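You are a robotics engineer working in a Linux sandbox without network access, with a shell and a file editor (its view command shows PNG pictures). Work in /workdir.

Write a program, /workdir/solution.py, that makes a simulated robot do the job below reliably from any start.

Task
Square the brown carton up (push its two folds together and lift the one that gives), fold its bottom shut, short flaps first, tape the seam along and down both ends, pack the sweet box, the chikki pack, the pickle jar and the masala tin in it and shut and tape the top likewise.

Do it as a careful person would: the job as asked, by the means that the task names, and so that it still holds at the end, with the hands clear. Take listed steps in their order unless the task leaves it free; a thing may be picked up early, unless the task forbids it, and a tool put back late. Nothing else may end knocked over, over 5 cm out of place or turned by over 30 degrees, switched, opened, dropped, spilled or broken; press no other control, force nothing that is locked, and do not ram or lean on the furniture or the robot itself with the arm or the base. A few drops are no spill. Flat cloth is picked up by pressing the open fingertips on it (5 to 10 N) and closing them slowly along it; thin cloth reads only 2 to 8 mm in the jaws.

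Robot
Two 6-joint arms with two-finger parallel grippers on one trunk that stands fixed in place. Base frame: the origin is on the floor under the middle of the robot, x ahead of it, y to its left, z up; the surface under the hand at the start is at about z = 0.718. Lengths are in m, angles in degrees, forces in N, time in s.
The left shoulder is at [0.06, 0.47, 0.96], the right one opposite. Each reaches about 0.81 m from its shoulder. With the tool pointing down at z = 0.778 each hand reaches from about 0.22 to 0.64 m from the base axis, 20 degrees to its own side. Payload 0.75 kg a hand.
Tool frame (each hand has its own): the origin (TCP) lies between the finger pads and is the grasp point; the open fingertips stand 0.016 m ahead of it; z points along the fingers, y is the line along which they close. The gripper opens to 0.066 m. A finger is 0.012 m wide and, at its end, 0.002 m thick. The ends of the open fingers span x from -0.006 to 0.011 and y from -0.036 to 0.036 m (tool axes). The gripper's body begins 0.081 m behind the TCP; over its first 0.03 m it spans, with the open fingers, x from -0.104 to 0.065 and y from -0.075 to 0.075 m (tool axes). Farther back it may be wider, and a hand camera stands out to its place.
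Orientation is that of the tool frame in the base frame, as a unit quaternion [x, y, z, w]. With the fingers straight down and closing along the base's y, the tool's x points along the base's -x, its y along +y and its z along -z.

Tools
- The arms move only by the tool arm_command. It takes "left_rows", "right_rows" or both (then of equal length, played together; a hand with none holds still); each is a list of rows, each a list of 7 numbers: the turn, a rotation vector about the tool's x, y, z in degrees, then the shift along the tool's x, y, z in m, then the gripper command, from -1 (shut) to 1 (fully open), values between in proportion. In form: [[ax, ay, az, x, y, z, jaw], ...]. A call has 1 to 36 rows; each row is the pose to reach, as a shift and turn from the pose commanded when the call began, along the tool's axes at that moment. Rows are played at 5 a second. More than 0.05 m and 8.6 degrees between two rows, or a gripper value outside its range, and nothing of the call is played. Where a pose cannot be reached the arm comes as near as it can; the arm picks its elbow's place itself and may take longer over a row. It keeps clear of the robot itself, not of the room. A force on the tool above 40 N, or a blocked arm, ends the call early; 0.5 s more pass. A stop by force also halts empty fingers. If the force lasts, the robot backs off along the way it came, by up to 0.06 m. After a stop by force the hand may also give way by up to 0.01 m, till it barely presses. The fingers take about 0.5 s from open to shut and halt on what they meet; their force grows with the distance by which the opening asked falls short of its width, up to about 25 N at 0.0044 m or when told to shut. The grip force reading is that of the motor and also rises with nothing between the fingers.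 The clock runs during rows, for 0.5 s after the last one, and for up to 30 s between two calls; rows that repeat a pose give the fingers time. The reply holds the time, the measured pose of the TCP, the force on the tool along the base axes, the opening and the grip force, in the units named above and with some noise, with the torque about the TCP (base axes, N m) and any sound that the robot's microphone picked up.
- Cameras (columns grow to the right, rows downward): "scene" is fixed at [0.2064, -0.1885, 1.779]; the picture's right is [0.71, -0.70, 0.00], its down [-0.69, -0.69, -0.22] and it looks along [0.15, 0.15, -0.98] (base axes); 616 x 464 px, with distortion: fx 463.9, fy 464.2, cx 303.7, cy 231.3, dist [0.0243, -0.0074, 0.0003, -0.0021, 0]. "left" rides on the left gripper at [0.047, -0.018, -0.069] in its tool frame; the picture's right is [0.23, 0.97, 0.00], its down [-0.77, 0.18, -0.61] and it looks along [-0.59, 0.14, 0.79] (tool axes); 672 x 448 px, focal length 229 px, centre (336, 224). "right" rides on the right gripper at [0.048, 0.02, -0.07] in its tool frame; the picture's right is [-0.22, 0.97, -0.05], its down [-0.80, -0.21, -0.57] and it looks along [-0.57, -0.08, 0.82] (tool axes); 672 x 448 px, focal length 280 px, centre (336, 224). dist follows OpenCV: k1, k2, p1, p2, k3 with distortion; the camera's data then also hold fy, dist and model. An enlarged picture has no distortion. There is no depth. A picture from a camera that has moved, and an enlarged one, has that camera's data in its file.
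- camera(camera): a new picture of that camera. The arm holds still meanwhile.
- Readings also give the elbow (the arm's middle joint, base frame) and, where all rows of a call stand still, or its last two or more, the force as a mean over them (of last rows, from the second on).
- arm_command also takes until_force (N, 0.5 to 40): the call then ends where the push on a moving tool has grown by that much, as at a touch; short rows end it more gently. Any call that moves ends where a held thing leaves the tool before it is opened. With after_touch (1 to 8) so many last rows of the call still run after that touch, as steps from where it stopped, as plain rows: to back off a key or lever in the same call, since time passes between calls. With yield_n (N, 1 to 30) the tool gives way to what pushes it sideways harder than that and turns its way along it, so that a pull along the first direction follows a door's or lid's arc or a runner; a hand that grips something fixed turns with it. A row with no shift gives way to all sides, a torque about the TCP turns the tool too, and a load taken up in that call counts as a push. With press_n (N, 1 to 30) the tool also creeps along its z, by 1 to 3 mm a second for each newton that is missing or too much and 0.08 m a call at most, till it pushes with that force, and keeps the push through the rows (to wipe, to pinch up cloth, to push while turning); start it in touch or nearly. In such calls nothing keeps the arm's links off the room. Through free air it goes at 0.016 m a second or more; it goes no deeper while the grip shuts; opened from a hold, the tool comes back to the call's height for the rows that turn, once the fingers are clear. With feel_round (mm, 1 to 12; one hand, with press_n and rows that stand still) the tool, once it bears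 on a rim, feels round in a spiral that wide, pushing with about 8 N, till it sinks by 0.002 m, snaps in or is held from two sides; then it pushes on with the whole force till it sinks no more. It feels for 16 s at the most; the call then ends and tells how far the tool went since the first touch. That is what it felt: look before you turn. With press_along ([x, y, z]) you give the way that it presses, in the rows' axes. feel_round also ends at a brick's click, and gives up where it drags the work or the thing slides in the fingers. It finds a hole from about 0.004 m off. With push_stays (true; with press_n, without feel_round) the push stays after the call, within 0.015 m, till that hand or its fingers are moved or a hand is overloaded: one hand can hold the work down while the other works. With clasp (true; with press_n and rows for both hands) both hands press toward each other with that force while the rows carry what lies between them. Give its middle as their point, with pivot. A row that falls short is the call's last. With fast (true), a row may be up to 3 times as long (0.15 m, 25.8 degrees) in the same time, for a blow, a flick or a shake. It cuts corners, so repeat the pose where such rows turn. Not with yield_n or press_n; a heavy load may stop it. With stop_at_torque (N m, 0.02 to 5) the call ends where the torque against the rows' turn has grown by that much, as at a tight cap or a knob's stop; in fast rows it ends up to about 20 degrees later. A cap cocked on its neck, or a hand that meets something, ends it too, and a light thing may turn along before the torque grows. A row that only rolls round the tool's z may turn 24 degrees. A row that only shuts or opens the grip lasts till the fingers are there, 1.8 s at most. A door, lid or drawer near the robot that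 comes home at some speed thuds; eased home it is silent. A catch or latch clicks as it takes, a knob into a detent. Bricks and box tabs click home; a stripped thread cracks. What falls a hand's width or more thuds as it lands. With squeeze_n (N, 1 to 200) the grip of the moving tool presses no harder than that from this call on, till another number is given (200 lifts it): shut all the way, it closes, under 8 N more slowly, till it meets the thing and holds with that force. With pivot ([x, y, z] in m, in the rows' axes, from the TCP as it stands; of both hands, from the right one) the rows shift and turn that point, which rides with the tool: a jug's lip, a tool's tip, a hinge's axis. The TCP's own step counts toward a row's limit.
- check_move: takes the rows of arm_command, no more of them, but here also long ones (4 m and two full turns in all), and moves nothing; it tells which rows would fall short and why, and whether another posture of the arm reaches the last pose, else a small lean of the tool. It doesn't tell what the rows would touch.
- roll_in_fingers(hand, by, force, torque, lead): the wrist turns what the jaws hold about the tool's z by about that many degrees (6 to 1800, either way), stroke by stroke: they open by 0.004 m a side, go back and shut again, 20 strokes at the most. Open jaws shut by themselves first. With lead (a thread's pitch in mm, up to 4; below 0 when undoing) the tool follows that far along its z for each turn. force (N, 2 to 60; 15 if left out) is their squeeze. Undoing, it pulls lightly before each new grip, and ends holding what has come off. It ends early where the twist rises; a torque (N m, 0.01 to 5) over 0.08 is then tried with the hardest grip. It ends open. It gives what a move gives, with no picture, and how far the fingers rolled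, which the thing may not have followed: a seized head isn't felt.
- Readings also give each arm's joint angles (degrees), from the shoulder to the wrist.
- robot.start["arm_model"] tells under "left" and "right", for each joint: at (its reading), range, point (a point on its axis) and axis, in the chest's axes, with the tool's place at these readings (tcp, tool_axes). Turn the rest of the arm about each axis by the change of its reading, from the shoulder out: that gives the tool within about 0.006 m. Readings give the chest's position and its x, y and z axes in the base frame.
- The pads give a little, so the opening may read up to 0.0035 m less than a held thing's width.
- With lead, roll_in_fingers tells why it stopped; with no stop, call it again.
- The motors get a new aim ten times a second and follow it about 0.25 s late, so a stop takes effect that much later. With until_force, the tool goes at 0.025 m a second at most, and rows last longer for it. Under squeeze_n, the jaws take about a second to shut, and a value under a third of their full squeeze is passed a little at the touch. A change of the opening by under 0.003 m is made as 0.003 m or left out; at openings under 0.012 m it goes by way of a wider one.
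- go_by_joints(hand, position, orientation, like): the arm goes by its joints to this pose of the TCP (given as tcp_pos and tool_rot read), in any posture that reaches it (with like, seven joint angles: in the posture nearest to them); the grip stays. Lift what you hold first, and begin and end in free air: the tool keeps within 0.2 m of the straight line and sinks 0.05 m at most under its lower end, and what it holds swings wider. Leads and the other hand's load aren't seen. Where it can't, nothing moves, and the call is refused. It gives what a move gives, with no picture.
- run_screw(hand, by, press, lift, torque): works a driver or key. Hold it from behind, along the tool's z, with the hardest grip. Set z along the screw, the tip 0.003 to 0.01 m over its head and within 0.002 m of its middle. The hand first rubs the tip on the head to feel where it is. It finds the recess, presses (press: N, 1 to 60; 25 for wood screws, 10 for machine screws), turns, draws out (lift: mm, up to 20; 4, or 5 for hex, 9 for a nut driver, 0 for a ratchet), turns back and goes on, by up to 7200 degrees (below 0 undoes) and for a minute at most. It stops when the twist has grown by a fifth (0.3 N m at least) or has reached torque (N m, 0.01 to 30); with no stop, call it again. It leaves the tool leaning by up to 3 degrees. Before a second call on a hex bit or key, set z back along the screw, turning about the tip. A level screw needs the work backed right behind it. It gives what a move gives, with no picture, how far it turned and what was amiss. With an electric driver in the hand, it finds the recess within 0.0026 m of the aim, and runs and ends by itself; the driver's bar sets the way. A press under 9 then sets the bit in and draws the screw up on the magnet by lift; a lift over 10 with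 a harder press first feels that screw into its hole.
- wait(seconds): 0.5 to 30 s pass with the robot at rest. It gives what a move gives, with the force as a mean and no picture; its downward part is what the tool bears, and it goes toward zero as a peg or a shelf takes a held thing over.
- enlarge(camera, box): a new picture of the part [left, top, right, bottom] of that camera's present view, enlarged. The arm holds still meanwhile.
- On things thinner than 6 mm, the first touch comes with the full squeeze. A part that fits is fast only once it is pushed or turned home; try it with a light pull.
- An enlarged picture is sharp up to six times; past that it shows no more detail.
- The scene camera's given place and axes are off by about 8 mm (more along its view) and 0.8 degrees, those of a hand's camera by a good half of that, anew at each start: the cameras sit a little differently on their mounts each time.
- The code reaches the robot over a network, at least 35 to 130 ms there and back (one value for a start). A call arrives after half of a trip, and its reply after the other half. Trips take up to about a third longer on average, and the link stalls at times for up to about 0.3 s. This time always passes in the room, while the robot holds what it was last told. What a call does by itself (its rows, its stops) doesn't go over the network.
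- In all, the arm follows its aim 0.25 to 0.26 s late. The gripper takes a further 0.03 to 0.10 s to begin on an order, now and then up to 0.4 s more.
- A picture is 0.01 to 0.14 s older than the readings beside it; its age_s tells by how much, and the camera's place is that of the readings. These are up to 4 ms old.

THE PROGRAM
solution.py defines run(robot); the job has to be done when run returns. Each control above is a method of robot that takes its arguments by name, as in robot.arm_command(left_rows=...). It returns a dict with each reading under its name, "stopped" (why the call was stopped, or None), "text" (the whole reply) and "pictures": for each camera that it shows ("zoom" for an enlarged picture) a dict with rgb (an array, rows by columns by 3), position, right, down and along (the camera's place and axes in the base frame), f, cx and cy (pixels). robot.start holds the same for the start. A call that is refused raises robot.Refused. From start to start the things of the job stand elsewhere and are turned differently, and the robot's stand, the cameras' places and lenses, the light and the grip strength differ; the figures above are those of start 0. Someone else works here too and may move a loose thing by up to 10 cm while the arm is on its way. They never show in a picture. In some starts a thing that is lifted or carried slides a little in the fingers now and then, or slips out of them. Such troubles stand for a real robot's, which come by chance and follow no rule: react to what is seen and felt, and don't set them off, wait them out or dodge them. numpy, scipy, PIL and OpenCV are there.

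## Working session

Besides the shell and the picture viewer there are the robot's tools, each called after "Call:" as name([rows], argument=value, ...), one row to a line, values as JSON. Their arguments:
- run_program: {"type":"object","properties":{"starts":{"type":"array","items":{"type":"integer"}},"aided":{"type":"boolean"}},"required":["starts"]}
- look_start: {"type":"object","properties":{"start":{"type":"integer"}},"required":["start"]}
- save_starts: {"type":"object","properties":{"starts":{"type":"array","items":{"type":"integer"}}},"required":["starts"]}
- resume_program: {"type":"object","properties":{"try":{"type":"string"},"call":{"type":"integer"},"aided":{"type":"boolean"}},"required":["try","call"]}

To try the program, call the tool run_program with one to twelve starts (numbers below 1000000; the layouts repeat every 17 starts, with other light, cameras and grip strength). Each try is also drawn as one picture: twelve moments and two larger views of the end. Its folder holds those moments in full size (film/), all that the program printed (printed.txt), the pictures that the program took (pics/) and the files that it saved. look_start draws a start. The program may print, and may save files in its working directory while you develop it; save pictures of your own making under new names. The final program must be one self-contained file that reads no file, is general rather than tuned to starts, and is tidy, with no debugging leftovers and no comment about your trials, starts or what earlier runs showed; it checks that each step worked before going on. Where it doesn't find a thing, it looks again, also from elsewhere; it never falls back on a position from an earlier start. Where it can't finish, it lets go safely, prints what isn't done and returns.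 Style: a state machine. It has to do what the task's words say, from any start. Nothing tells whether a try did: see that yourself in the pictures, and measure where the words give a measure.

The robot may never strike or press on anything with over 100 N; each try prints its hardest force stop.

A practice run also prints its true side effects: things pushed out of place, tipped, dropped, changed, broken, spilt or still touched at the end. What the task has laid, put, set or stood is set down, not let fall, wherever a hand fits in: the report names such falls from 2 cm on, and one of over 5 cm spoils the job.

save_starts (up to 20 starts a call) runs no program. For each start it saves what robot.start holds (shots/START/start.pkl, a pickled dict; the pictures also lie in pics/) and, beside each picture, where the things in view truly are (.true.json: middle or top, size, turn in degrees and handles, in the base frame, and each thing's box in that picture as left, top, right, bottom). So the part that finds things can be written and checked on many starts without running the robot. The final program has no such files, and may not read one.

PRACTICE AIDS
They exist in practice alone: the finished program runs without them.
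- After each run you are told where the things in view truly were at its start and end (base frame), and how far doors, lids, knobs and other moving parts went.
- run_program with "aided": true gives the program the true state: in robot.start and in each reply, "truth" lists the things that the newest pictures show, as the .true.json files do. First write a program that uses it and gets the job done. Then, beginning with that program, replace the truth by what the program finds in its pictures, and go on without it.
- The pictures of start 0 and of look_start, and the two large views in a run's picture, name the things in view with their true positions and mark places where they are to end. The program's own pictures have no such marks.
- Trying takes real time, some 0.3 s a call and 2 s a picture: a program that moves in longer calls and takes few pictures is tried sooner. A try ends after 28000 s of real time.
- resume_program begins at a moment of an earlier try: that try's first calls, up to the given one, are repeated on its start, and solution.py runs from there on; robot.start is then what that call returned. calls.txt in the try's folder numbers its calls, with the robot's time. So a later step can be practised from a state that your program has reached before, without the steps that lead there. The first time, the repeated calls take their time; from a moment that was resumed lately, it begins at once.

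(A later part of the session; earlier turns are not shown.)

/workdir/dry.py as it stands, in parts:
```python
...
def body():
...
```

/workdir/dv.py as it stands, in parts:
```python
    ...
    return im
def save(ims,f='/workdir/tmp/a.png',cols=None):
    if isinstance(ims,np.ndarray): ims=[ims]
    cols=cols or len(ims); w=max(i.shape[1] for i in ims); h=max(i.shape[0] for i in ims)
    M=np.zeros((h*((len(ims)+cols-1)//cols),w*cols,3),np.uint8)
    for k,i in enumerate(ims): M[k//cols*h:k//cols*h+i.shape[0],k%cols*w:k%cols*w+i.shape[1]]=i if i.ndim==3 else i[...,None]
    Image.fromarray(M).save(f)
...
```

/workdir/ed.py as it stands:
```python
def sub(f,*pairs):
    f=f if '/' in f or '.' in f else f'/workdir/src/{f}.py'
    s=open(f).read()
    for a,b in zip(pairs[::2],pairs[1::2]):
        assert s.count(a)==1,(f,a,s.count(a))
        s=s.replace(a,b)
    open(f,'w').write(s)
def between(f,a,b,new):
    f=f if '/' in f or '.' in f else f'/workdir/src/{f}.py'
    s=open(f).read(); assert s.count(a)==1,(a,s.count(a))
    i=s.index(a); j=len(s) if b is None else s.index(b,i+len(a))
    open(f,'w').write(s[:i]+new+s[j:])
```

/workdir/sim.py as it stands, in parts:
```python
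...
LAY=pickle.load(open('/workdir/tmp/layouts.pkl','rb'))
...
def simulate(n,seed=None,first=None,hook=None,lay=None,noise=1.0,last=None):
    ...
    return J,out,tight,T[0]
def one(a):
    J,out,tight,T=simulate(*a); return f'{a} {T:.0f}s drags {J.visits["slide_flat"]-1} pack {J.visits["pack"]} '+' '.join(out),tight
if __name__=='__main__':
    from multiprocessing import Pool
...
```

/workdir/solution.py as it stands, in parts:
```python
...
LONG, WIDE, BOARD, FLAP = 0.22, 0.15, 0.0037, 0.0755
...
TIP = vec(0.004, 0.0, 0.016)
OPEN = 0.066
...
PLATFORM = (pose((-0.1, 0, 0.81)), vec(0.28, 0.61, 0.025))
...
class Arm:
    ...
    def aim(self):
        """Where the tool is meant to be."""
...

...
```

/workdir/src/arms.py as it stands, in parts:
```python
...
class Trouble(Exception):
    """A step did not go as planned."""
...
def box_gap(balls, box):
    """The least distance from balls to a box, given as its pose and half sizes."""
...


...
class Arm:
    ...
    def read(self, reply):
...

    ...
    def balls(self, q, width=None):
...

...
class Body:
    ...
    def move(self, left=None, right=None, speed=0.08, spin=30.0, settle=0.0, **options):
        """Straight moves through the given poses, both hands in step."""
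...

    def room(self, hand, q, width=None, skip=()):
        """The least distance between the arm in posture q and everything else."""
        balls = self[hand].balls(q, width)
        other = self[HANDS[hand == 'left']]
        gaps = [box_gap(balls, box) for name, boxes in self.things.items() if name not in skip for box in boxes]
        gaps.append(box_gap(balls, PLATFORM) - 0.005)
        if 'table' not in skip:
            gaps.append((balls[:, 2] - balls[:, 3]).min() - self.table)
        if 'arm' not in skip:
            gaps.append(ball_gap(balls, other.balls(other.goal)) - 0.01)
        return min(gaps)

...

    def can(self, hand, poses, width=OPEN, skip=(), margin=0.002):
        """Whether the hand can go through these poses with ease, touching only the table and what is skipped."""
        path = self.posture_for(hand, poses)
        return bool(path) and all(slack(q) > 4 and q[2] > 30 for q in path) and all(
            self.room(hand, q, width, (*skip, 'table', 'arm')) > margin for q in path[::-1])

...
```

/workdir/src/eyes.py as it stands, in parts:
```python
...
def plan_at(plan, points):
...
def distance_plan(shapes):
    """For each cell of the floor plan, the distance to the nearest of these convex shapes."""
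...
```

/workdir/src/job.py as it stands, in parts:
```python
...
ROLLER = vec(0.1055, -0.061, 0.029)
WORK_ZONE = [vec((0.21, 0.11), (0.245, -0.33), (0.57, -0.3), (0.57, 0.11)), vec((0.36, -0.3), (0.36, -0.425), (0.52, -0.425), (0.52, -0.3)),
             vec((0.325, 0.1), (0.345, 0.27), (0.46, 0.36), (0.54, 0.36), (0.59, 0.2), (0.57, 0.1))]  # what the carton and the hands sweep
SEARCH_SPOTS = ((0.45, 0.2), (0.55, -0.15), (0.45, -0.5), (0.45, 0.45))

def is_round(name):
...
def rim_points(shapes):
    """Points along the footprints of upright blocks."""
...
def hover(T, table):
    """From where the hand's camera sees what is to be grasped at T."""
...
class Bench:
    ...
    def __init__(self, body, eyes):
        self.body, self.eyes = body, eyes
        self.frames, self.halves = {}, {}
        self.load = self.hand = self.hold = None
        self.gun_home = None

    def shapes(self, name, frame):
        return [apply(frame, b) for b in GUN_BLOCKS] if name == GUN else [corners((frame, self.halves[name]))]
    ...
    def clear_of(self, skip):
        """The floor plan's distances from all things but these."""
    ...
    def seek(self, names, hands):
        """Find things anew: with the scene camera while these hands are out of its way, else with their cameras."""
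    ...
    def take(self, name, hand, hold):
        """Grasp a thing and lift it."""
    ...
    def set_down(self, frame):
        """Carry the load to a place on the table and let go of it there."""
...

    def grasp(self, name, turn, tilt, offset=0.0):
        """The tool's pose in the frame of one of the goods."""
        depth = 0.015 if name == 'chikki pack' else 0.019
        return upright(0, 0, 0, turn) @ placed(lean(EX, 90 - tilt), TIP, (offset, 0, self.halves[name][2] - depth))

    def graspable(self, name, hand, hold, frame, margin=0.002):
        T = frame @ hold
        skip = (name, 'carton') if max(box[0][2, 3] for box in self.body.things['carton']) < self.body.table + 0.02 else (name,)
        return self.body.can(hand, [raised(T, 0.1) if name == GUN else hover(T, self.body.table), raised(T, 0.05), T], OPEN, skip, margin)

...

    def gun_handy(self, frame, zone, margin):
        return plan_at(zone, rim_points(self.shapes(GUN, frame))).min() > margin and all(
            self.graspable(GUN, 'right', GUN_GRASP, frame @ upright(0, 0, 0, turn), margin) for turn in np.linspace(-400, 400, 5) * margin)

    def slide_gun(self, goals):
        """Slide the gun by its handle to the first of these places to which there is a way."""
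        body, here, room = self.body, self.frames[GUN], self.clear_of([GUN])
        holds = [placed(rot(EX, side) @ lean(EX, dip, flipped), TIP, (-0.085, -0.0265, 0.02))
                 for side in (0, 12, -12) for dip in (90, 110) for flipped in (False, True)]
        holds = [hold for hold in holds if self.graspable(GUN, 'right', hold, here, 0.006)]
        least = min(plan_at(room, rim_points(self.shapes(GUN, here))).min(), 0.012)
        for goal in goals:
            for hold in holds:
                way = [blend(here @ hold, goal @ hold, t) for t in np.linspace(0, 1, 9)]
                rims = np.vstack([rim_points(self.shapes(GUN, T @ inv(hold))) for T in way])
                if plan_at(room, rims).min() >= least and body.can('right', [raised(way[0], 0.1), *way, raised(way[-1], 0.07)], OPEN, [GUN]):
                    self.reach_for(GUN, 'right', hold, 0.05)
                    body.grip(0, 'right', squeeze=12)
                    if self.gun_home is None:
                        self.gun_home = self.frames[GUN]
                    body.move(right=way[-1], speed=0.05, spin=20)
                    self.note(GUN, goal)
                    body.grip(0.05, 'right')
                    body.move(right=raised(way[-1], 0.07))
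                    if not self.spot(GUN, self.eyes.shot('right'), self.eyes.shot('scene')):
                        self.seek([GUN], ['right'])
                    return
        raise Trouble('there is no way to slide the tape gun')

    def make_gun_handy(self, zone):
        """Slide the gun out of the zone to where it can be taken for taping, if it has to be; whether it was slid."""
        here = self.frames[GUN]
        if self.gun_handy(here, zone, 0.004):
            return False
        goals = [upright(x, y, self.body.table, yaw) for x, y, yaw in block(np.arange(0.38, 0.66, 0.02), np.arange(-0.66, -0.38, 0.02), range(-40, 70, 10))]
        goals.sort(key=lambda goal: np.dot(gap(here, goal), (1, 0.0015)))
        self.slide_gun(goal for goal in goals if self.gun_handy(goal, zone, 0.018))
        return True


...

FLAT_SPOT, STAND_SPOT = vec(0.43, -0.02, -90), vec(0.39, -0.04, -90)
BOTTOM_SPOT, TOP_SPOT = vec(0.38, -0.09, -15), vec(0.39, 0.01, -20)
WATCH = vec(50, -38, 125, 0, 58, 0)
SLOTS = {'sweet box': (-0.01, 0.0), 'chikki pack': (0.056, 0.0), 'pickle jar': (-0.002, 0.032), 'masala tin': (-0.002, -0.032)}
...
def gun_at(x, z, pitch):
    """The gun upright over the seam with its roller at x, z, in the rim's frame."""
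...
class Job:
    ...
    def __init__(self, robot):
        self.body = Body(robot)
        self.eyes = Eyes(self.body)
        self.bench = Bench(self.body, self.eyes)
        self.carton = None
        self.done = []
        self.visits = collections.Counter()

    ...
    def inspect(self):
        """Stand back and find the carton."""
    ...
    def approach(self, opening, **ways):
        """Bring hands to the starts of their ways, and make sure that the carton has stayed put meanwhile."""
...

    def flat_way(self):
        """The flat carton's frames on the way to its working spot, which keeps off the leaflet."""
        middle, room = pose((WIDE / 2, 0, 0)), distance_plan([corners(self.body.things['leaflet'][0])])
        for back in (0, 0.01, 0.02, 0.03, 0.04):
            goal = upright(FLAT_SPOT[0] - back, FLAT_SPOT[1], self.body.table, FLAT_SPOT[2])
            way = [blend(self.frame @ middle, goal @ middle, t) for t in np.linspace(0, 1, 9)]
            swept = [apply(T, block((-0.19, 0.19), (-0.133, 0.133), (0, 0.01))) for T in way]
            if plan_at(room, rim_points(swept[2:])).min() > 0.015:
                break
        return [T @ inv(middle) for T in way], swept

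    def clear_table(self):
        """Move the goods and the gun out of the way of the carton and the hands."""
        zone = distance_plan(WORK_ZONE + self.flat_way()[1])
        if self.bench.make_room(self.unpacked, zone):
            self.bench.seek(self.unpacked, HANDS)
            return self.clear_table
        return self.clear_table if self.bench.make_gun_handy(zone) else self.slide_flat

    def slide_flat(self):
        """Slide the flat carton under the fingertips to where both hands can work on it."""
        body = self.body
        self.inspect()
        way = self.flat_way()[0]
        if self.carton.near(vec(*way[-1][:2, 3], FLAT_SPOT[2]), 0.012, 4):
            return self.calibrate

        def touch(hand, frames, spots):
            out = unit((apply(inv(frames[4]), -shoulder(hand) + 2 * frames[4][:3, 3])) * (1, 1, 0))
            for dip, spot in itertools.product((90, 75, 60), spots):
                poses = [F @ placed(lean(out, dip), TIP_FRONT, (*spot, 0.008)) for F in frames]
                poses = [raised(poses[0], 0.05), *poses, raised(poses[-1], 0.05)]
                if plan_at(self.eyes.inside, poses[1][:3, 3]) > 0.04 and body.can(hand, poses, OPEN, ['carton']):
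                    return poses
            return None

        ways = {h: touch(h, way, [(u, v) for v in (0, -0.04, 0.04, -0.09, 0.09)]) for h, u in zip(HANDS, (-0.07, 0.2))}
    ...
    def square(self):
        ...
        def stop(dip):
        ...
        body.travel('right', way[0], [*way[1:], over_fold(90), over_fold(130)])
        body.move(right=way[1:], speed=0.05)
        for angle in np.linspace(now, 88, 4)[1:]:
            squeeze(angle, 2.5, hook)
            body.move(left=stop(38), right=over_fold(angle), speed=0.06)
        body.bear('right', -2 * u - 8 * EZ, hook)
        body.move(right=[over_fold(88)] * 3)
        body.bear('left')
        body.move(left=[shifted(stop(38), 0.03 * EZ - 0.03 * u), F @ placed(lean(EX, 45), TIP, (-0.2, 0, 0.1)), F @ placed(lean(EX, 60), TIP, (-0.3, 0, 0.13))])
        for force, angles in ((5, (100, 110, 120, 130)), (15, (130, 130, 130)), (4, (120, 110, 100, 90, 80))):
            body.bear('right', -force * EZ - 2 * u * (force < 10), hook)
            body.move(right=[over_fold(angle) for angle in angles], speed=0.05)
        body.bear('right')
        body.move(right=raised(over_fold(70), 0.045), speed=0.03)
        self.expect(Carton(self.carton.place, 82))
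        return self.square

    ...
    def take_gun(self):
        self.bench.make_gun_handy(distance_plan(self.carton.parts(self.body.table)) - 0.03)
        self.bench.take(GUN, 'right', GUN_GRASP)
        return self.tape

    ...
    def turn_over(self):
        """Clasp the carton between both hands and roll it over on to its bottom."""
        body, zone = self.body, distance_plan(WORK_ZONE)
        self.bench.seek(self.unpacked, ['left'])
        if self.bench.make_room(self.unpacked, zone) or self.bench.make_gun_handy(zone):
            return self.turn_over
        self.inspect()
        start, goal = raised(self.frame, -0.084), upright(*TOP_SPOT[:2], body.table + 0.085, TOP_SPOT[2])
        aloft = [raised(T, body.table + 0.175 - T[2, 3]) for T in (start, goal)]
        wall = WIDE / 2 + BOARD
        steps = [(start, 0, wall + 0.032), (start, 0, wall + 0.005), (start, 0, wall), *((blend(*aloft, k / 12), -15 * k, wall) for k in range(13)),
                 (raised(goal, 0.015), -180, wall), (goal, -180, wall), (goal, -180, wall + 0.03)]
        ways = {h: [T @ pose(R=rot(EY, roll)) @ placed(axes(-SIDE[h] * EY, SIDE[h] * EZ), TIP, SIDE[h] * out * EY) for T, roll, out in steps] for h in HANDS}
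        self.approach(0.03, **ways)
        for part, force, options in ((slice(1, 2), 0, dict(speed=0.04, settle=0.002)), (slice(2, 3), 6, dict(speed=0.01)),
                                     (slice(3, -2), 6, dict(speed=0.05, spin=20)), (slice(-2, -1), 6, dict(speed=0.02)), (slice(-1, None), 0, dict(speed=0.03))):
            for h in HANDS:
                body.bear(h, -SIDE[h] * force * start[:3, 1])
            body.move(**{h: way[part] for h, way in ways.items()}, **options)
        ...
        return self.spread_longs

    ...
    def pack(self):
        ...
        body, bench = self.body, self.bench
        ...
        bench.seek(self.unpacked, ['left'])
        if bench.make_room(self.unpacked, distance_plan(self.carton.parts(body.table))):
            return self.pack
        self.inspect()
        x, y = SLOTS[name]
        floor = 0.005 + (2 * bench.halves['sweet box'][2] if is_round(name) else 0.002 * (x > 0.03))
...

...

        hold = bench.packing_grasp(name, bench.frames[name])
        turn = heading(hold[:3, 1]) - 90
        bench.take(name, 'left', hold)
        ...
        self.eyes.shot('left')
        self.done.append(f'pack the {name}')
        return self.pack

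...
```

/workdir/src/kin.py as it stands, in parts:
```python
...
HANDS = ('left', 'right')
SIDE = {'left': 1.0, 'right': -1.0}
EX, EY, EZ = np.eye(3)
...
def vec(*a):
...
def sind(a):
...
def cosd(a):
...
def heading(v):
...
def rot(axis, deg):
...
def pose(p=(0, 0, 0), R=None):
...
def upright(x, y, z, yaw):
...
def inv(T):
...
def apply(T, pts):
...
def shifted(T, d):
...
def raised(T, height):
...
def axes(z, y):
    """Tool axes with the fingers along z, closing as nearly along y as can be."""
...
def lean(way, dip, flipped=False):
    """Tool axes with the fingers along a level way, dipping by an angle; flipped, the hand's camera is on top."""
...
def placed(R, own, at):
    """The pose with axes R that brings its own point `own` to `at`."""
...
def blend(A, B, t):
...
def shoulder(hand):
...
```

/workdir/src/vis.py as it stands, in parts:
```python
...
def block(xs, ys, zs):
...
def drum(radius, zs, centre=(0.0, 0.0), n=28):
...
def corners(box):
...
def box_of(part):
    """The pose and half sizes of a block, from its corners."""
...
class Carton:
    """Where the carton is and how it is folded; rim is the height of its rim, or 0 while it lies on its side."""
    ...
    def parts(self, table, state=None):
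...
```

```bash
cd /workdir && export OMP_NUM_THREADS=1 OPENBLAS_NUM_THREADS=1 && cat > tmp/drawlay.py <<'E'
import sys; sys.argv=sys.argv[:1]
exec(open('/workdir/sim.py').read().split("def one(a)")[0])
from PIL import Image
def px(p): 
    p=np.asarray(p); return np.c_[(0.7-p[:,1])*230,(0.85-p[:,0])*230].round().astype(np.int32)
def draw(L,things=None,extra=()):
    im=np.zeros((170,345,3),np.uint8)
    g=np.stack(np.meshgrid(0.85-np.arange(170)/230,0.7-np.arange(345)/230,indexing='ij'),-1)
    im[plan_at(L['inside'],g)>0]=200
    im[(plan_at(L['inside'],g)>0)&(np.linalg.norm(g-(0.06,0.47),axis=2)<0.6)]=(200,255,200)
    for z in WORK_ZONE: cv2.fillPoly(im,[cv2.convexHull(px(z))],(255,220,160))
    cv2.polylines(im,[cv2.convexHull(px(np.vstack(Carton(L['flat'][:3],2.1).parts(0.72))))],True,(120,70,0),1)
    cv2.fillPoly(im,[cv2.convexHull(px(corners(L['leaflet'])))],(90,90,90))
    for b in GUN_BLOCKS: cv2.fillPoly(im,[cv2.convexHull(px(apply(L['G'],b)))],(220,0,0))
    for n,c in zip(GOODS,((255,0,255),(0,0,255),(150,150,0),(0,0,0))): cv2.fillPoly(im,[cv2.convexHull(px(corners(L['goods'][n])))],c)
    return im
if __name__=='__main__':
    M=np.zeros((170*5,345*4,3),np.uint8)
    for n in range(17):
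        im=draw(LAY[n]); cv2.putText(im,str(n),(5,20),0,0.6,(255,0,0),2); M[n//4*170:n//4*170+170,n%4*345:n%4*345+345]=im
    Image.fromarray(M).save('/workdir/tmp/a.png')
E
python3 tmp/drawlay.py
```

```text
(no output)
```

View /workdir/tmp/a.png

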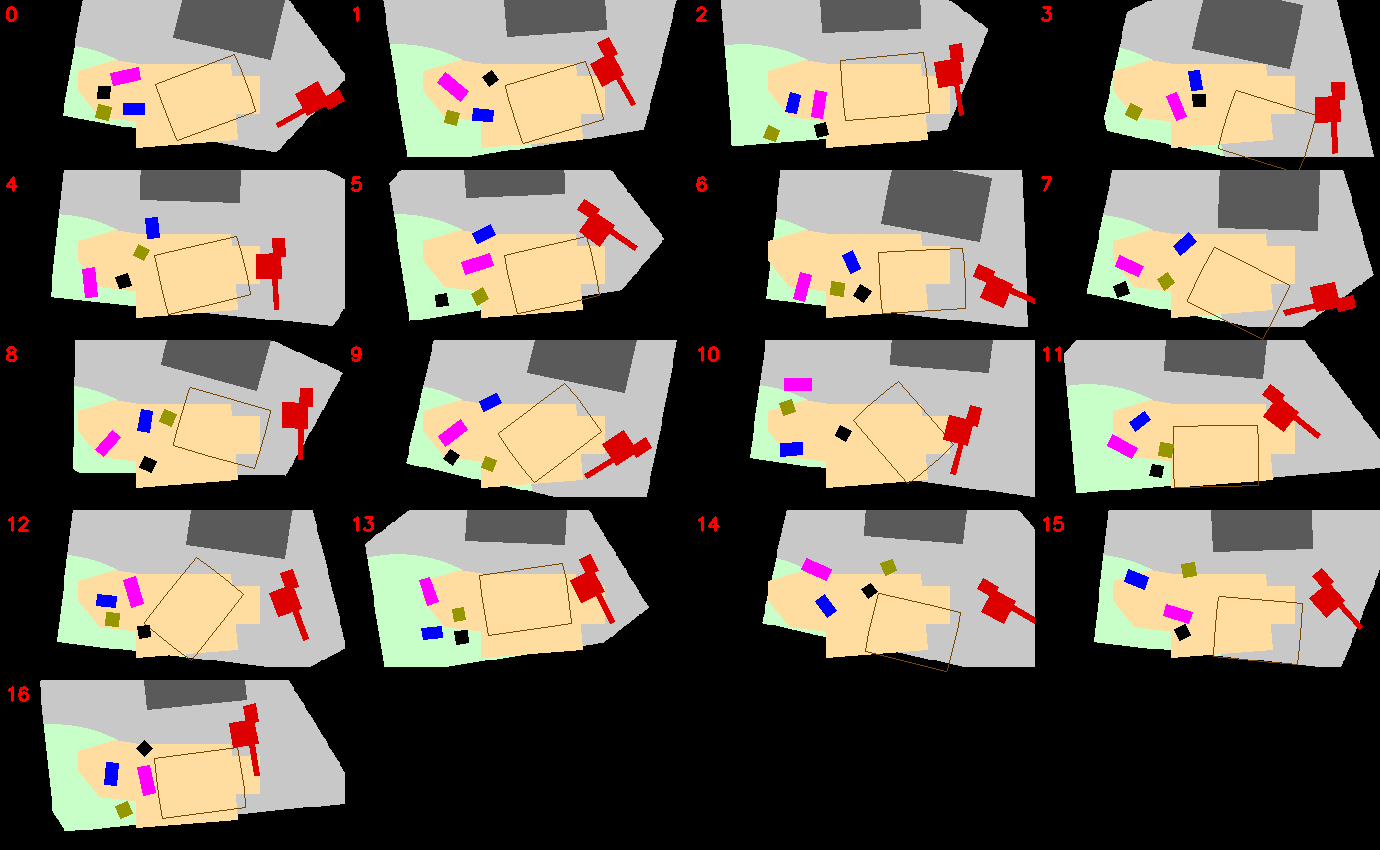

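```bash
cd /workdir && export OMP_NUM_THREADS=1 OPENBLAS_NUM_THREADS=1 && python3 - <<'E'
exec(open('ed.py').read())
between('job',"WORK_ZONE = [","SEARCH_SPOTS",
"""FLAT_SPOT, STAND_SPOT = vec(0.43, -0.07, -90), vec(0.39, -0.04, -90)
BOTTOM_SPOT, TOP_SPOT = vec(0.38, -0.09, -15), vec(0.39, 0.01, -20)
""")
sub('job',"""FLAT_SPOT, STAND_SPOT = vec(0.43, -0.02, -90), vec(0.39, -0.04, -90)
BOTTOM_SPOT, TOP_SPOT = vec(0.38, -0.09, -15), vec(0.39, 0.01, -20)
""","""SQUARING_ZONE = [block((-0.17, 0.265), (-0.133, 0.133), (0,)), block((-0.25, 0.405), (-0.085, 0.085), (0,))]
STANDING_ZONE = [apply(upright(x, y, 0, yaw), block((-a, a), (-b, b), (0,)))
                 for x, y, yaw in (BOTTOM_SPOT, TOP_SPOT) for a, b in ((0.13, 0.11), (0.18, 0.045), (0.05, 0.225))]
""")
between('job',"    def graspable(","    def gun_handy(",'''    def graspable(self, name, hand, hold, frame, margin=0.002, skip=(), also=()):
        T, table = frame @ hold, self.body.table
        if max(box[0][2, 3] for box in self.body.things['carton']) < table + 0.02:
            skip = (*skip, 'carton')
        return self.body.can(hand, [raised(T, 0.1) if name == GUN else hover(T, table), raised(T, 0.05), T], (name, *skip), margin, also)

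    def packing_grasp(self, name, frame, margin=0.002, skip=()):
        """A grasp from above with which the left hand can take the thing from beside the open carton, or None."""
        if is_round(name):
            out = heading(frame[:3, 3] - shoulder('left')) - heading(frame[:3, 0])
            holds = [self.grasp(name, out + turn, 10) for turn in sorted(range(-150, 151, 30), key=abs)]
        else:
            holds = sorted((self.grasp(name, turn, 0, 0.013) for turn in (0, 180)), key=lambda hold: (frame @ hold)[:3, 0] @ (0.5, -1, 0))
        return next((hold for hold in holds if self.graspable(name, 'left', hold, frame, margin, (*skip, 'carton'), self.open_carton)), None)

    def footprint(self, name):
        return drum(self.halves[name][0], (0,), n=12) if name != GUN and is_round(name) else rim_points(self.shapes(name, np.eye(4)))

    def stands_in(self, name, zone):
        return plan_at(distance_plan(zone), apply(self.frames[name], self.footprint(name))).min() < 0.002

    def plan_move(self, name, zone, to_pack, skip=()):
        """A hand, a grasp and a place out of the zone, best one to pack the thing from; else a place nearer to the left hand."""
        here = self.frames[name]
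        places = block(np.arange(0.24, 0.76, 0.012), np.arange(-0.1, 0.6, 0.012), (0,) if is_round(name) else range(0, 360, 30))
        frames = np.array([upright(x, y, self.body.table + self.halves[name][2], yaw) for x, y, yaw in places])
        rims = np.einsum('nij,kj->nki', frames[:, :3, :3], self.footprint(name)) + frames[:, None, :3, 3]
        free, outside, inside = (plan_at(plan, rims).min(1) for plan in (self.clear_of((name, *skip)), distance_plan(zone), self.eyes.inside))
        beside = plan_at(distance_plan(map(corners, self.open_carton)), places)
        far = np.linalg.norm(places[:, :2] - shoulder('left')[:2], axis=1)
        safe = (free > 0.025) & (inside > 0.012)
        cost = (0.1 * np.linalg.norm(places[:, :2] - here[:2, 3], axis=1) + np.maximum(far, 0.56)
                - np.minimum(free, 0.035) - np.minimum(outside, 0.02) - np.minimum(inside, 0.025))
        goals = (('left', (outside > 0.01) & (beside > 0.05) & (far < 0.61), cost, True),
                 ('left', (outside > 0.01) & (far < 0.72) & (not to_pack), cost, False),
                 ('right', far < np.linalg.norm((here[:3, 3] - shoulder('left'))[:2]) - 0.03, 0.5 * far + cost, False))
        turns = range(0, 360, 30 if is_round(name) else 180)
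        for hand, allowed, order, final in goals:
            ranked = frames[safe & allowed][np.argsort(order[safe & allowed])]
            holds = (self.grasp(name, turn, tilt) for tilt in (0, 15, 30, -15, 42) for turn in turns)
            holds = [hold for hold in holds if self.graspable(name, hand, hold, here, skip=skip)]
            for hold in holds[::len(holds) // 10 + 1]:
                for frame in (*ranked[:40], *ranked[40::len(ranked) // 200 + 1]):
                    if is_round(name):
                        swing = heading(frame[:3, 3] - shoulder(hand)) - heading(here[:3, 3] - shoulder(hand))
                        frame = pose(frame[:3, 3], rot(EZ, swing) @ here[:3, :3])
                    if self.graspable(name, hand, hold, frame, 0.006, skip) and not (final and self.packing_grasp(name, frame, 0.01, skip) is None):
                        return hand, hold, frame
        return None

    def move_aside(self, name, zone, to_pack=False):
        """Move one of the goods out of the zone, or first another that is in its way."""
        plan = self.plan_move(name, zone, to_pack)
        alone = not plan and self.plan_move(name, zone, to_pack, GOODS)
        if alone:
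            needed = [drum(0.08, (0,), frame[:2, 3]) for frame in (self.frames[name], alone[2])]
            others = [other for other in GOODS if other != name and other in self.frames and self.stands_in(other, needed)]
            plans = ((other, self.plan_move(other, zone + needed, False)) for other in others)
            name, plan = next((pair for pair in plans if pair[1]), (name, None))
        if not plan:
            raise Trouble(f'there is no way to move the {name} aside')
        self.take(name, *plan[:2])
        self.set_down(plan[2])

''')
sub('job',"        self.gun_home = None\n","""        self.gun_home = None
        self.open_carton = [box_of(part) for part in Carton(TOP_SPOT, 90, ON_BOTTOM, (-77, 0, -77, 0), (90,) * 4).parts(TABLE)]
""",
"plan_at(zone, rim_points(self.shapes(GUN, frame))).min() > margin and all(","plan_at(zone, apply(frame, self.footprint(GUN))).min() > margin and all(",
"raised(way[-1], 0.07)], OPEN, [GUN])","raised(way[-1], 0.07)], [GUN])",
"body.can(hand, poses, OPEN, ['carton'])","body.can(hand, poses, ['carton'])",
"""        here = self.frames[GUN]
        if self.gun_handy(""","""        here, zone = self.frames[GUN], distance_plan(zone)
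        if self.gun_handy(""",
"self.bench.make_gun_handy(distance_plan(self.carton.parts(self.body.table)) - 0.03)","self.bench.make_gun_handy(STANDING_ZONE)",
"""        body, zone = self.body, distance_plan(WORK_ZONE)
        self.bench.seek(self.unpacked, ['left'])
        if self.bench.make_room(self.unpacked, zone) or self.bench.make_gun_handy(zone):
""","""        body = self.body
        self.bench.seek(self.unpacked, ['left'])
        if self.make_room(STANDING_ZONE):
""",
"""        if bench.make_room(self.unpacked, distance_plan(self.carton.parts(body.table))):
            return self.pack
        self.inspect()
""","""        self.inspect()
        bench.open_carton = body.things['carton']
        hold = bench.packing_grasp(name, bench.frames[name])
        if hold is None:
            bench.move_aside(name, list(self.carton.parts(body.table)), True)
            return self.pack
""",
"""        hold = bench.packing_grasp(name, bench.frames[name])
        turn = heading""","        turn = heading",
"        self.done.append(f'pack the {name}')\n","        del bench.frames[name]\n        self.done.append(f'pack the {name}')\n",
)
between('job',"    def flat_way(","    def slide_flat(",'''    def flat_way(self):
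        """The flat carton's frames on the way to a spot that keeps off the gun and the leaflet, and the zone needed for squaring it there."""
        middle, room = pose((WIDE / 2, 0, 0)), distance_plan(map(corners, self.body.things['leaflet']))
        goal = upright(*FLAT_SPOT[:2], self.body.table, FLAT_SPOT[2])
        while goal[1, 3] < 0.02 and self.bench.stands_in(GUN, [apply(goal, shape + 0.015 * EX) for shape in SQUARING_ZONE]):
            goal = shifted(goal, 0.01 * EY)
        for back in (0, 0.01, 0.02, 0.03, 0.04):
            way = [blend(self.frame @ middle, shifted(goal, -back * EX) @ middle, t) @ inv(middle) for t in np.linspace(0, 1, 9)]
            swept = [apply(T @ middle, block((-0.19, 0.19), (-0.133, 0.133), (0, 0.01))) for T in way]
            if plan_at(room, rim_points(swept[2:])).min() > 0.015:
                break
        return way, swept + [apply(way[-1], shape) for shape in SQUARING_ZONE]

    def make_room(self, zone):
        """Move one thing out of the zone, if there is one in it; whether there was."""
        for name in self.unpacked:
            if self.bench.stands_in(name, zone):
                self.bench.move_aside(name, zone)
                return True
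        return self.bench.make_gun_handy(zone)

    def clear_table(self):
        """Move the goods and the gun out of the way of the carton and the hands."""
        if self.make_room(STANDING_ZONE + self.flat_way()[1]):
            self.bench.seek(self.unpacked, HANDS)
            return self.clear_table
        return self.slide_flat

''')
between('job',"        start, goal = raised(self.frame, -0.084)","        self.approach(0.03, **ways)",'''        start, goal = raised(self.frame, -0.09), upright(*TOP_SPOT[:2], body.table + 0.091, TOP_SPOT[2])
        aloft = [raised(T, body.table + z - T[2, 3]) for T, z in ((start, 0.17), (goal, 0.18))]
        wall = WIDE / 2 + BOARD
        steps = [(start, 0, 0, 0.032), (start, 0, 0, 0.005), (start, 0, 0, 0), *((blend(*aloft, k / 12), -15 * k, 0, 0) for k in range(13)),
                 (raised(goal, 0.015), -180, 25, 0), (goal, -180, 25, 0), (goal, -180, 25, 0.025)]
        ways = {h: [T @ pose(R=rot(EY, roll)) @ placed(axes(-s * EY * cosd(dip) + EZ * sind(dip), s * EZ), TIP - 0.015 * s * EY, s * (wall + off) * EY)
                    for T, roll, dip, off in steps] for h, s in SIDE.items()}
''')
sub('job',"body.move(left=[shifted(stop(38), 0.03 * EZ - 0.03 * u),","body.move(left=[shifted(stop(38), 0.06 * EZ - 0.02 * u),")
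sub('arms',"def room(self, hand, q, width=None, skip=()):","def room(self, hand, q, width=None, skip=(), also=()):",
"        gaps.append(box_gap(balls, PLATFORM) - 0.005)\n","        gaps += [box_gap(balls, PLATFORM) - 0.005, *(box_gap(balls, box) for box in also)]\n",
"def can(self, hand, poses, width=OPEN, skip=(), margin=0.002):","def can(self, hand, poses, skip=(), margin=0.002, also=()):",
"Whether the hand can go","Whether the open hand can go",
"self.room(hand, q, width, (*skip, 'table', 'arm'))","self.room(hand, q, OPEN, (*skip, 'table', 'arm'), also)")
E
time python3 sim.py "range(17)"
```

```text
(0, None) 839s drags 1 pack 5 sL0 cL0 mL0
(1, None) 891s drags 1 pack 5 sL0 cL0 pL0 mL15
(2, None) 911s drags 1 pack 5 sL0 cL0 mL0 tR0 tR0 tR0
(3, None) 929s drags 1 pack 5 sL0 cR30 cL0 mL15 tR0 tR0
(4, None) 0s drags -1 pack 0 TROUBLE clear_table: there is no way to move the chikki pack aside [430, 424, 229]
(5, None) 885s drags 1 pack 5 sL0 cL30 pL0 tR0 tR0
(6, None) 946s drags 2 pack 5 sL0 cR30 cL0 pL0 mL0
(7, None) 872s drags 1 pack 5 sL0 cL15 pL0 tR12 tR12
(8, None) 876s drags 1 pack 5 sL0 cL15 pL30 mL0
(9, None) 850s drags 1 pack 5 sL0 cL30 pL0 mL0
(10, None) 526s drags 2 pack 1 cL0 mL0 tR0 TROUBLE pack: there is no way to move the sweet box aside [807, 229]
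(11, None) 973s drags 1 pack 5 sL0 cL0 pL0 mL0 tR0 tR0 tR0 tR0 tR0 tR0
(12, None) 887s drags 1 pack 5 sL0 cL30 pL0 mL0
(13, None) 870s drags 1 pack 5 pL0 mL0 tR0 tR0
(14, None) 0s drags -1 pack 0 TROUBLE clear_table: there is no way to move the sweet box aside [430, 424, 229]
(15, None) 858s drags 1 pack 5 sL0 pL30 mL0
(16, None) 911s drags 1 pack 5 sL0 cL0 pL0 mL15 tR0 tR0
slack elbow |q5| platform leaflet arm
('clear_table', 'left') [  5  38   4  16  97 366]
('slide_flat', 'left') [  4  42  14  10 204  56]
('slide_flat', 'right') [19 68 12  8 98 56]
('square', 'right') [  6  27  38 148  87 133]
('stand_up', 'right') [ 26  45  24  -1 221 166]
('take_gun', 'right') [  6  78  17  33  27 139]
('tape', 'right') [  6  52  27  22  34 -10]
('tape', 'left') [ 29  78  51 150 271 -11]
('fold_top_shorts', 'right') [ 15  24  49 214 122  69]
('tape2', 'right') [  6  46  27 -25  27 -10]
('tape2', 'left') [ 27  93  59 139 244 -11]
('clear_table', 'right') [  5  47  24  21  94 324]
real	0m42.683s
user	1m20.884s
sys	0m0.366s
```

```bash
cd /workdir && export OMP_NUM_THREADS=1 OPENBLAS_NUM_THREADS=1 && python3 - <<'E'
exec(open('ed.py').read())
sub('job',"def grasp(self, name, turn, tilt, offset=0.0):","def grasp(self, name, turn, tilt, offset=0.0, side=0):",
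"placed(lean(EX, 90 - tilt), TIP, (offset","placed(rot(EX, side) @ lean(EX, 90 - tilt), TIP, (offset",
"""            holds = (self.grasp(name, turn, tilt) for tilt in (0, 15, 30, -15, 42) for turn in turns)
""","""            holds = (self.grasp(name, turn, tilt, side=side) for side in sides for tilt in (0, 15, 30, -15, 42) for turn in turns)
""",
"        turns = range(0, 360, 30 if is_round(name) else 180)\n","        turns, sides = (range(0, 360, 30), (0,)) if is_round(name) else ((0, 180), (0, 14, -14))\n",
"""        goal = upright(*FLAT_SPOT[:2], self.body.table, FLAT_SPOT[2])
        while goal[1, 3] < 0.02 and self.bench.stands_in(GUN, [apply(goal, shape + 0.015 * EX) for shape in SQUARING_ZONE]):
            goal = shifted(goal, 0.01 * EY)
""","""        if self.site is None:
            sites = [upright(FLAT_SPOT[0], FLAT_SPOT[1] + left, self.body.table, FLAT_SPOT[2]) for left in np.linspace(0, 0.07, 8)]
            self.site = next((T for T in sites if not self.bench.stands_in(GUN, [apply(T, shape + 0.015 * EX) for shape in SQUARING_ZONE])), sites[4])
""","shifted(goal, -back * EX)","shifted(self.site, -back * EX)",
"        self.carton = None\n","        self.carton = self.site = None\n")
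E
cat > tmp/t.py <<'E'
import sys; sys.argv=sys.argv[:1]
exec(open('/workdir/sim.py').read().split("def one(a)")[0])
W={}
def hook(J,st,h,balls,trav):
    if st in('tape','tape2','stand_up') and h=='right':
        g=[box_gap(b[None],PLATFORM) for b in balls]; i=int(np.argmin(g))
        if g[i]<W.get(st,(1,))[0]: W[st]=(g[i],i,len(balls),balls[i],apply(inv(J.frame),J.body[h].aim[:3,3]),trav)
        o=J.body['left']; ob=o.balls(o.goal); D=np.linalg.norm(balls[:,None,:3]-ob[:,:3],axis=2)-balls[:,None,3]-ob[:,3]; i,j=np.unravel_index(D.argmin(),D.shape)
        if D.min()<W.get(st+'a',(1,))[0]: W[st+'a']=(D.min(),i,j,balls[i],ob[j])
simulate(2,hook=hook)
for k,v in W.items(): print(k,v)
E
python3 tmp/t.py; time python3 sim.py "range(17)"; sed -n 1,200p exp/e38.py | grep -n "126\|136\|pitch" | head -20
```

```text
stand_up (np.float64(-0.0005852065231431447), 32, 33, array([ 0.155, -0.123,  0.876,  0.042]), array([-0.001, -0.099,  0.155]), 0)
stand_upa (np.float64(0.2009217576933979), np.int64(5), np.int64(14), array([0.233, 0.004, 1.054, 0.026]), array([0.214, 0.233, 1.073, 0.004]))
tape (np.float64(0.02998230923771176), 28, 35, array([ 0.24 , -0.053,  0.871,  0.04 ]), array([-0.222,  0.01 ,  0.125]), 0)
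tapea (np.float64(-0.010419932755949723), np.int64(28), np.int64(18), array([ 0.424, -0.102,  0.93 ,  0.04 ]), array([ 0.395, -0.078,  0.915,  0.011]))
tape2 (np.float64(-0.0246107362726053), 27, 35, array([0.197, 0.08 , 0.872, 0.065]), array([-0.274,  0.01 ,  0.063]), 0)
tape2a (np.float64(-0.010419932755949674), np.int64(28), np.int64(18), array([ 0.433, -0.006,  0.857,  0.04 ]), array([0.406, 0.02 , 0.842, 0.011]))
(0, None) 839s drags 1 pack 5 sL0 cL0 mL0
(1, None) 921s drags 1 pack 5 sL0 cL0 pL0 mL15 tR0 tR0
(2, None) 877s drags 1 pack 5 sL0 cL0 mL0 tR0 tR0
(3, None) 905s drags 1 pack 5 sL0 cL20 mL15 tR0 tR0
(4, None) 0s drags -1 pack 0 TROUBLE clear_table: there is no way to move the chikki pack aside [430, 424, 229]
(5, None) 885s drags 1 pack 5 sL0 cL30 pL0 tR0 tR0
(6, None) 914s drags 2 pack 5 sL0 cL14 pL0 mL0
(7, None) 872s drags 1 pack 5 sL0 cL15 pL0 tR12 tR12
(8, None) 876s drags 1 pack 5 sL0 cL15 pL30 mL0
(9, None) 892s drags 1 pack 5 sL0 cL30 pL0 mL0 tR0 tR0
(10, None) 946s drags 2 pack 7 cL0 mL0 tR0 tR0
(11, None) 868s drags 1 pack 5 cL0 pL0 tR0 tR0
(12, None) 887s drags 1 pack 5 sL0 cL30 pL0 mL0
(13, None) 852s drags 1 pack 5 pL0 tR0 tR0
(14, None) 634s drags 1 pack 4 sL14 cL0 mL42 TROUBLE pack: there is no way to move the pickle jar aside [807, 229]
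(15, None) 858s drags 1 pack 5 sL0 pL30 mL0
(16, None) 907s drags 1 pack 5 sL0 cL0 pL0 mL15 tR0 tR0
slack elbow |q5| platform leaflet arm
('clear_table', 'left') [  5  38   4  12  94 366]
('slide_flat', 'left') [  4  42  14  10 204  44]
('slide_flat', 'right') [19 68 12  8 98 44]
('stand_up', 'right') [ 28  45  24  -1 221 200]
('take_gun', 'right') [  6  78  16  34  27 142]
('tape', 'right') [  3  52  27  22  22 -10]
('tape', 'left') [ 29  78  51 150 271 -11]
('fold_top_shorts', 'right') [ 15  24  49 214 122  69]
('tape2', 'right') [  3  46  27 -25  13 -10]
('tape2', 'left') [ 27  93  59 139 244 -11]
('pack', 'right') [  6  42  29 177  93 331]
30:    def W(x,z,pitch,fx=0,fz=0,yaw=0): return K@work(vec(x/1000,0,z/1000),180+yaw,pitch)@H
31:    B.travel('right',W(150,60,20),[W(140,-55,40),W(0,14,33),W(-126,-46,-18)])
40:    for z in (-52,-36,-20,-4): go(126,z,42,-11,0)
50:    for z in (-8,-16,-24,-32,-40,-46): go(-126,z,-23-z/9,8,0)
53:        go(-126,-46,p,8,0)
real	0m44.631s
user	1m24.553s
sys	0m0.353s
```

```bash
cd /workdir && export OMP_NUM_THREADS=1 OPENBLAS_NUM_THREADS=1 && cat > tmp/t.py <<'E'
import sys; sys.argv=sys.argv[:1]
exec(open('/workdir/sim.py').read().split("def one(a)")[0])
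print([round(float(LAY[n]['flat'][3]),3) for n in range(17)])
pts=np.vstack([GUN_ROLL,np.linspace(GUN_BLOCKS[1][:4],GUN_BLOCKS[1][4:],10).reshape(-1,3)])
for x0 in (0.38,0.39,0.40,0.41):
  K=upright(x0,0.01,0.711+ON_BOTTOM,-20); o=[]
  for st in ((-126,-51,-18),(-126,-48,-10),(-126,-48,-6),(-126,-32,-14),(-136,-10,-22),(-145,-46,10),(-160,0,15)):
    P=apply(K@gun_at(*st),pts); o.append(round(1000*box_gap(np.c_[P,0*P[:,0]],PLATFORM)))
  print(x0,o)
for n,g in ((4,'chikki pack'),(14,'pickle jar')):
    F=LAY[n]['goods'][g][0]; print(F[:3,3],heading(F[:3,0]),[np.linalg.norm((F[:3,3]-shoulder(h))[:2]) for h in HANDS])
E
python3 tmp/t.py; grep -n "126\|snap\|rip" runs/060*/log.txt | tail -22 | cut -c1-220
```

```text
[0.718, 0.712, 0.711, 0.717, 0.726, 0.715, 0.713, 0.712, 0.722, 0.722, 0.725, 0.726, 0.729, 0.725, 0.72, 0.725, 0.714]
0.38 [-7, 6, 12, 13, 23, 28, 66]
0.39 [-2, 10, 17, 18, 24, 33, 70]
0.4 [0, 18, 25, 22, 25, 40, 75]
0.41 [8, 24, 32, 28, 28, 48, 80]
[0.6   0.039 0.74 ] -174.0 [np.float64(0.6909131638635929), np.float64(0.7420788367821846)]
[ 0.603 -0.162  0.75 ] 111.0 [np.float64(0.8332304603169521), np.float64(0.6242699736492217)]
27:[423] (126, -4, 42, -11, 0) [102.   1. -10.] 89 [159.   4. 132.] 0.0236  c=[0.359, -0.061, 0.769] yaw=159.0 
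30:[426] (104, 24, 33, 0, 0) [104.  -0.  21.] 89 [126.   1. 168.] 0.0219  c=[0.359, -0.061, 0.769] yaw=159.0 
33:[432] (104, 14, 33, 0, -7) [104.  -4.  14.] 90 [126.  -2. 164.] 0.0219  c=[0.359, -0.061, 0.769] yaw=159.0 
34:[433] TEXT heard: rip
36:[434] TEXT heard: rip
38:[435] TEXT heard: rip
42:[438] TEXT heard: rip
44:[439] TEXT heard: rip, rip, rip
46:[440] TEXT heard: rip, rip, rip
53:[448] TEXT heard: rip
54:[448] (-126, -8, -22.11111111111111, 8, 0) [-122.    0.   -6.] 90 [-234.    1.   94.] 0.022  c=[0.359, -0.061, 0.769] yaw=159.0 
55:[449] TEXT heard: rip
56:[449] (-126, -16, -21.22222222222222, 8, 0) [-121.   -0.  -14.] 90 [-233.    1.   87.] 0.0222  c=[0.359, -0.061, 0.769] yaw=159.0 
57:[450] (-126, -24, -20.333333333333332, 8, 0) [-121.    0.  -19.] 90 [-231.    2.   83.] 0.0222  c=[0.359, -0.061, 0.769] yaw=159.0 
58:[451] (-126, -32, -19.444444444444443, 8, 0) [-121.    1.  -27.] 90 [-229.    1.   77.] 0.0222  c=[0.359, -0.061, 0.769] yaw=159.0 
59:[452] TEXT heard: rip
60:[452] (-126, -40, -18.555555555555557, 8, 0) [-120.    1.  -33.] 90 [-226.    1.   72.] 0.0222  c=[0.359, -0.061, 0.769] yaw=159.0 
61:[453] (-126, -46, -17.88888888888889, 8, 0) [-120.    2.  -41.] 90 [-225.    2.   65.] 0.0222  c=[0.359, -0.061, 0.769] yaw=159.0 
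63:[455] (-126, -46, -10, 8, 0) [-117.   -1.  -45.] 90 [-206.    1.   74.] 0.0226  c=[0.359, -0.061, 0.769] yaw=159.0 
64:[456] (-126, -46, -5, 8, 0) [-116.   -1.  -44.] 89 [-195.    2.   81.] 0.0226  c=[0.359, -0.061, 0.769] yaw=159.0 
65:[457] TEXT heard: snap
66:[457] (-126, -46, 0, 8, 0) [-114.    0.  -44.] 90 [-183.    2.   87.] 0.0226  c=[0.359, -0.061, 0.769] yaw=159.0 
```

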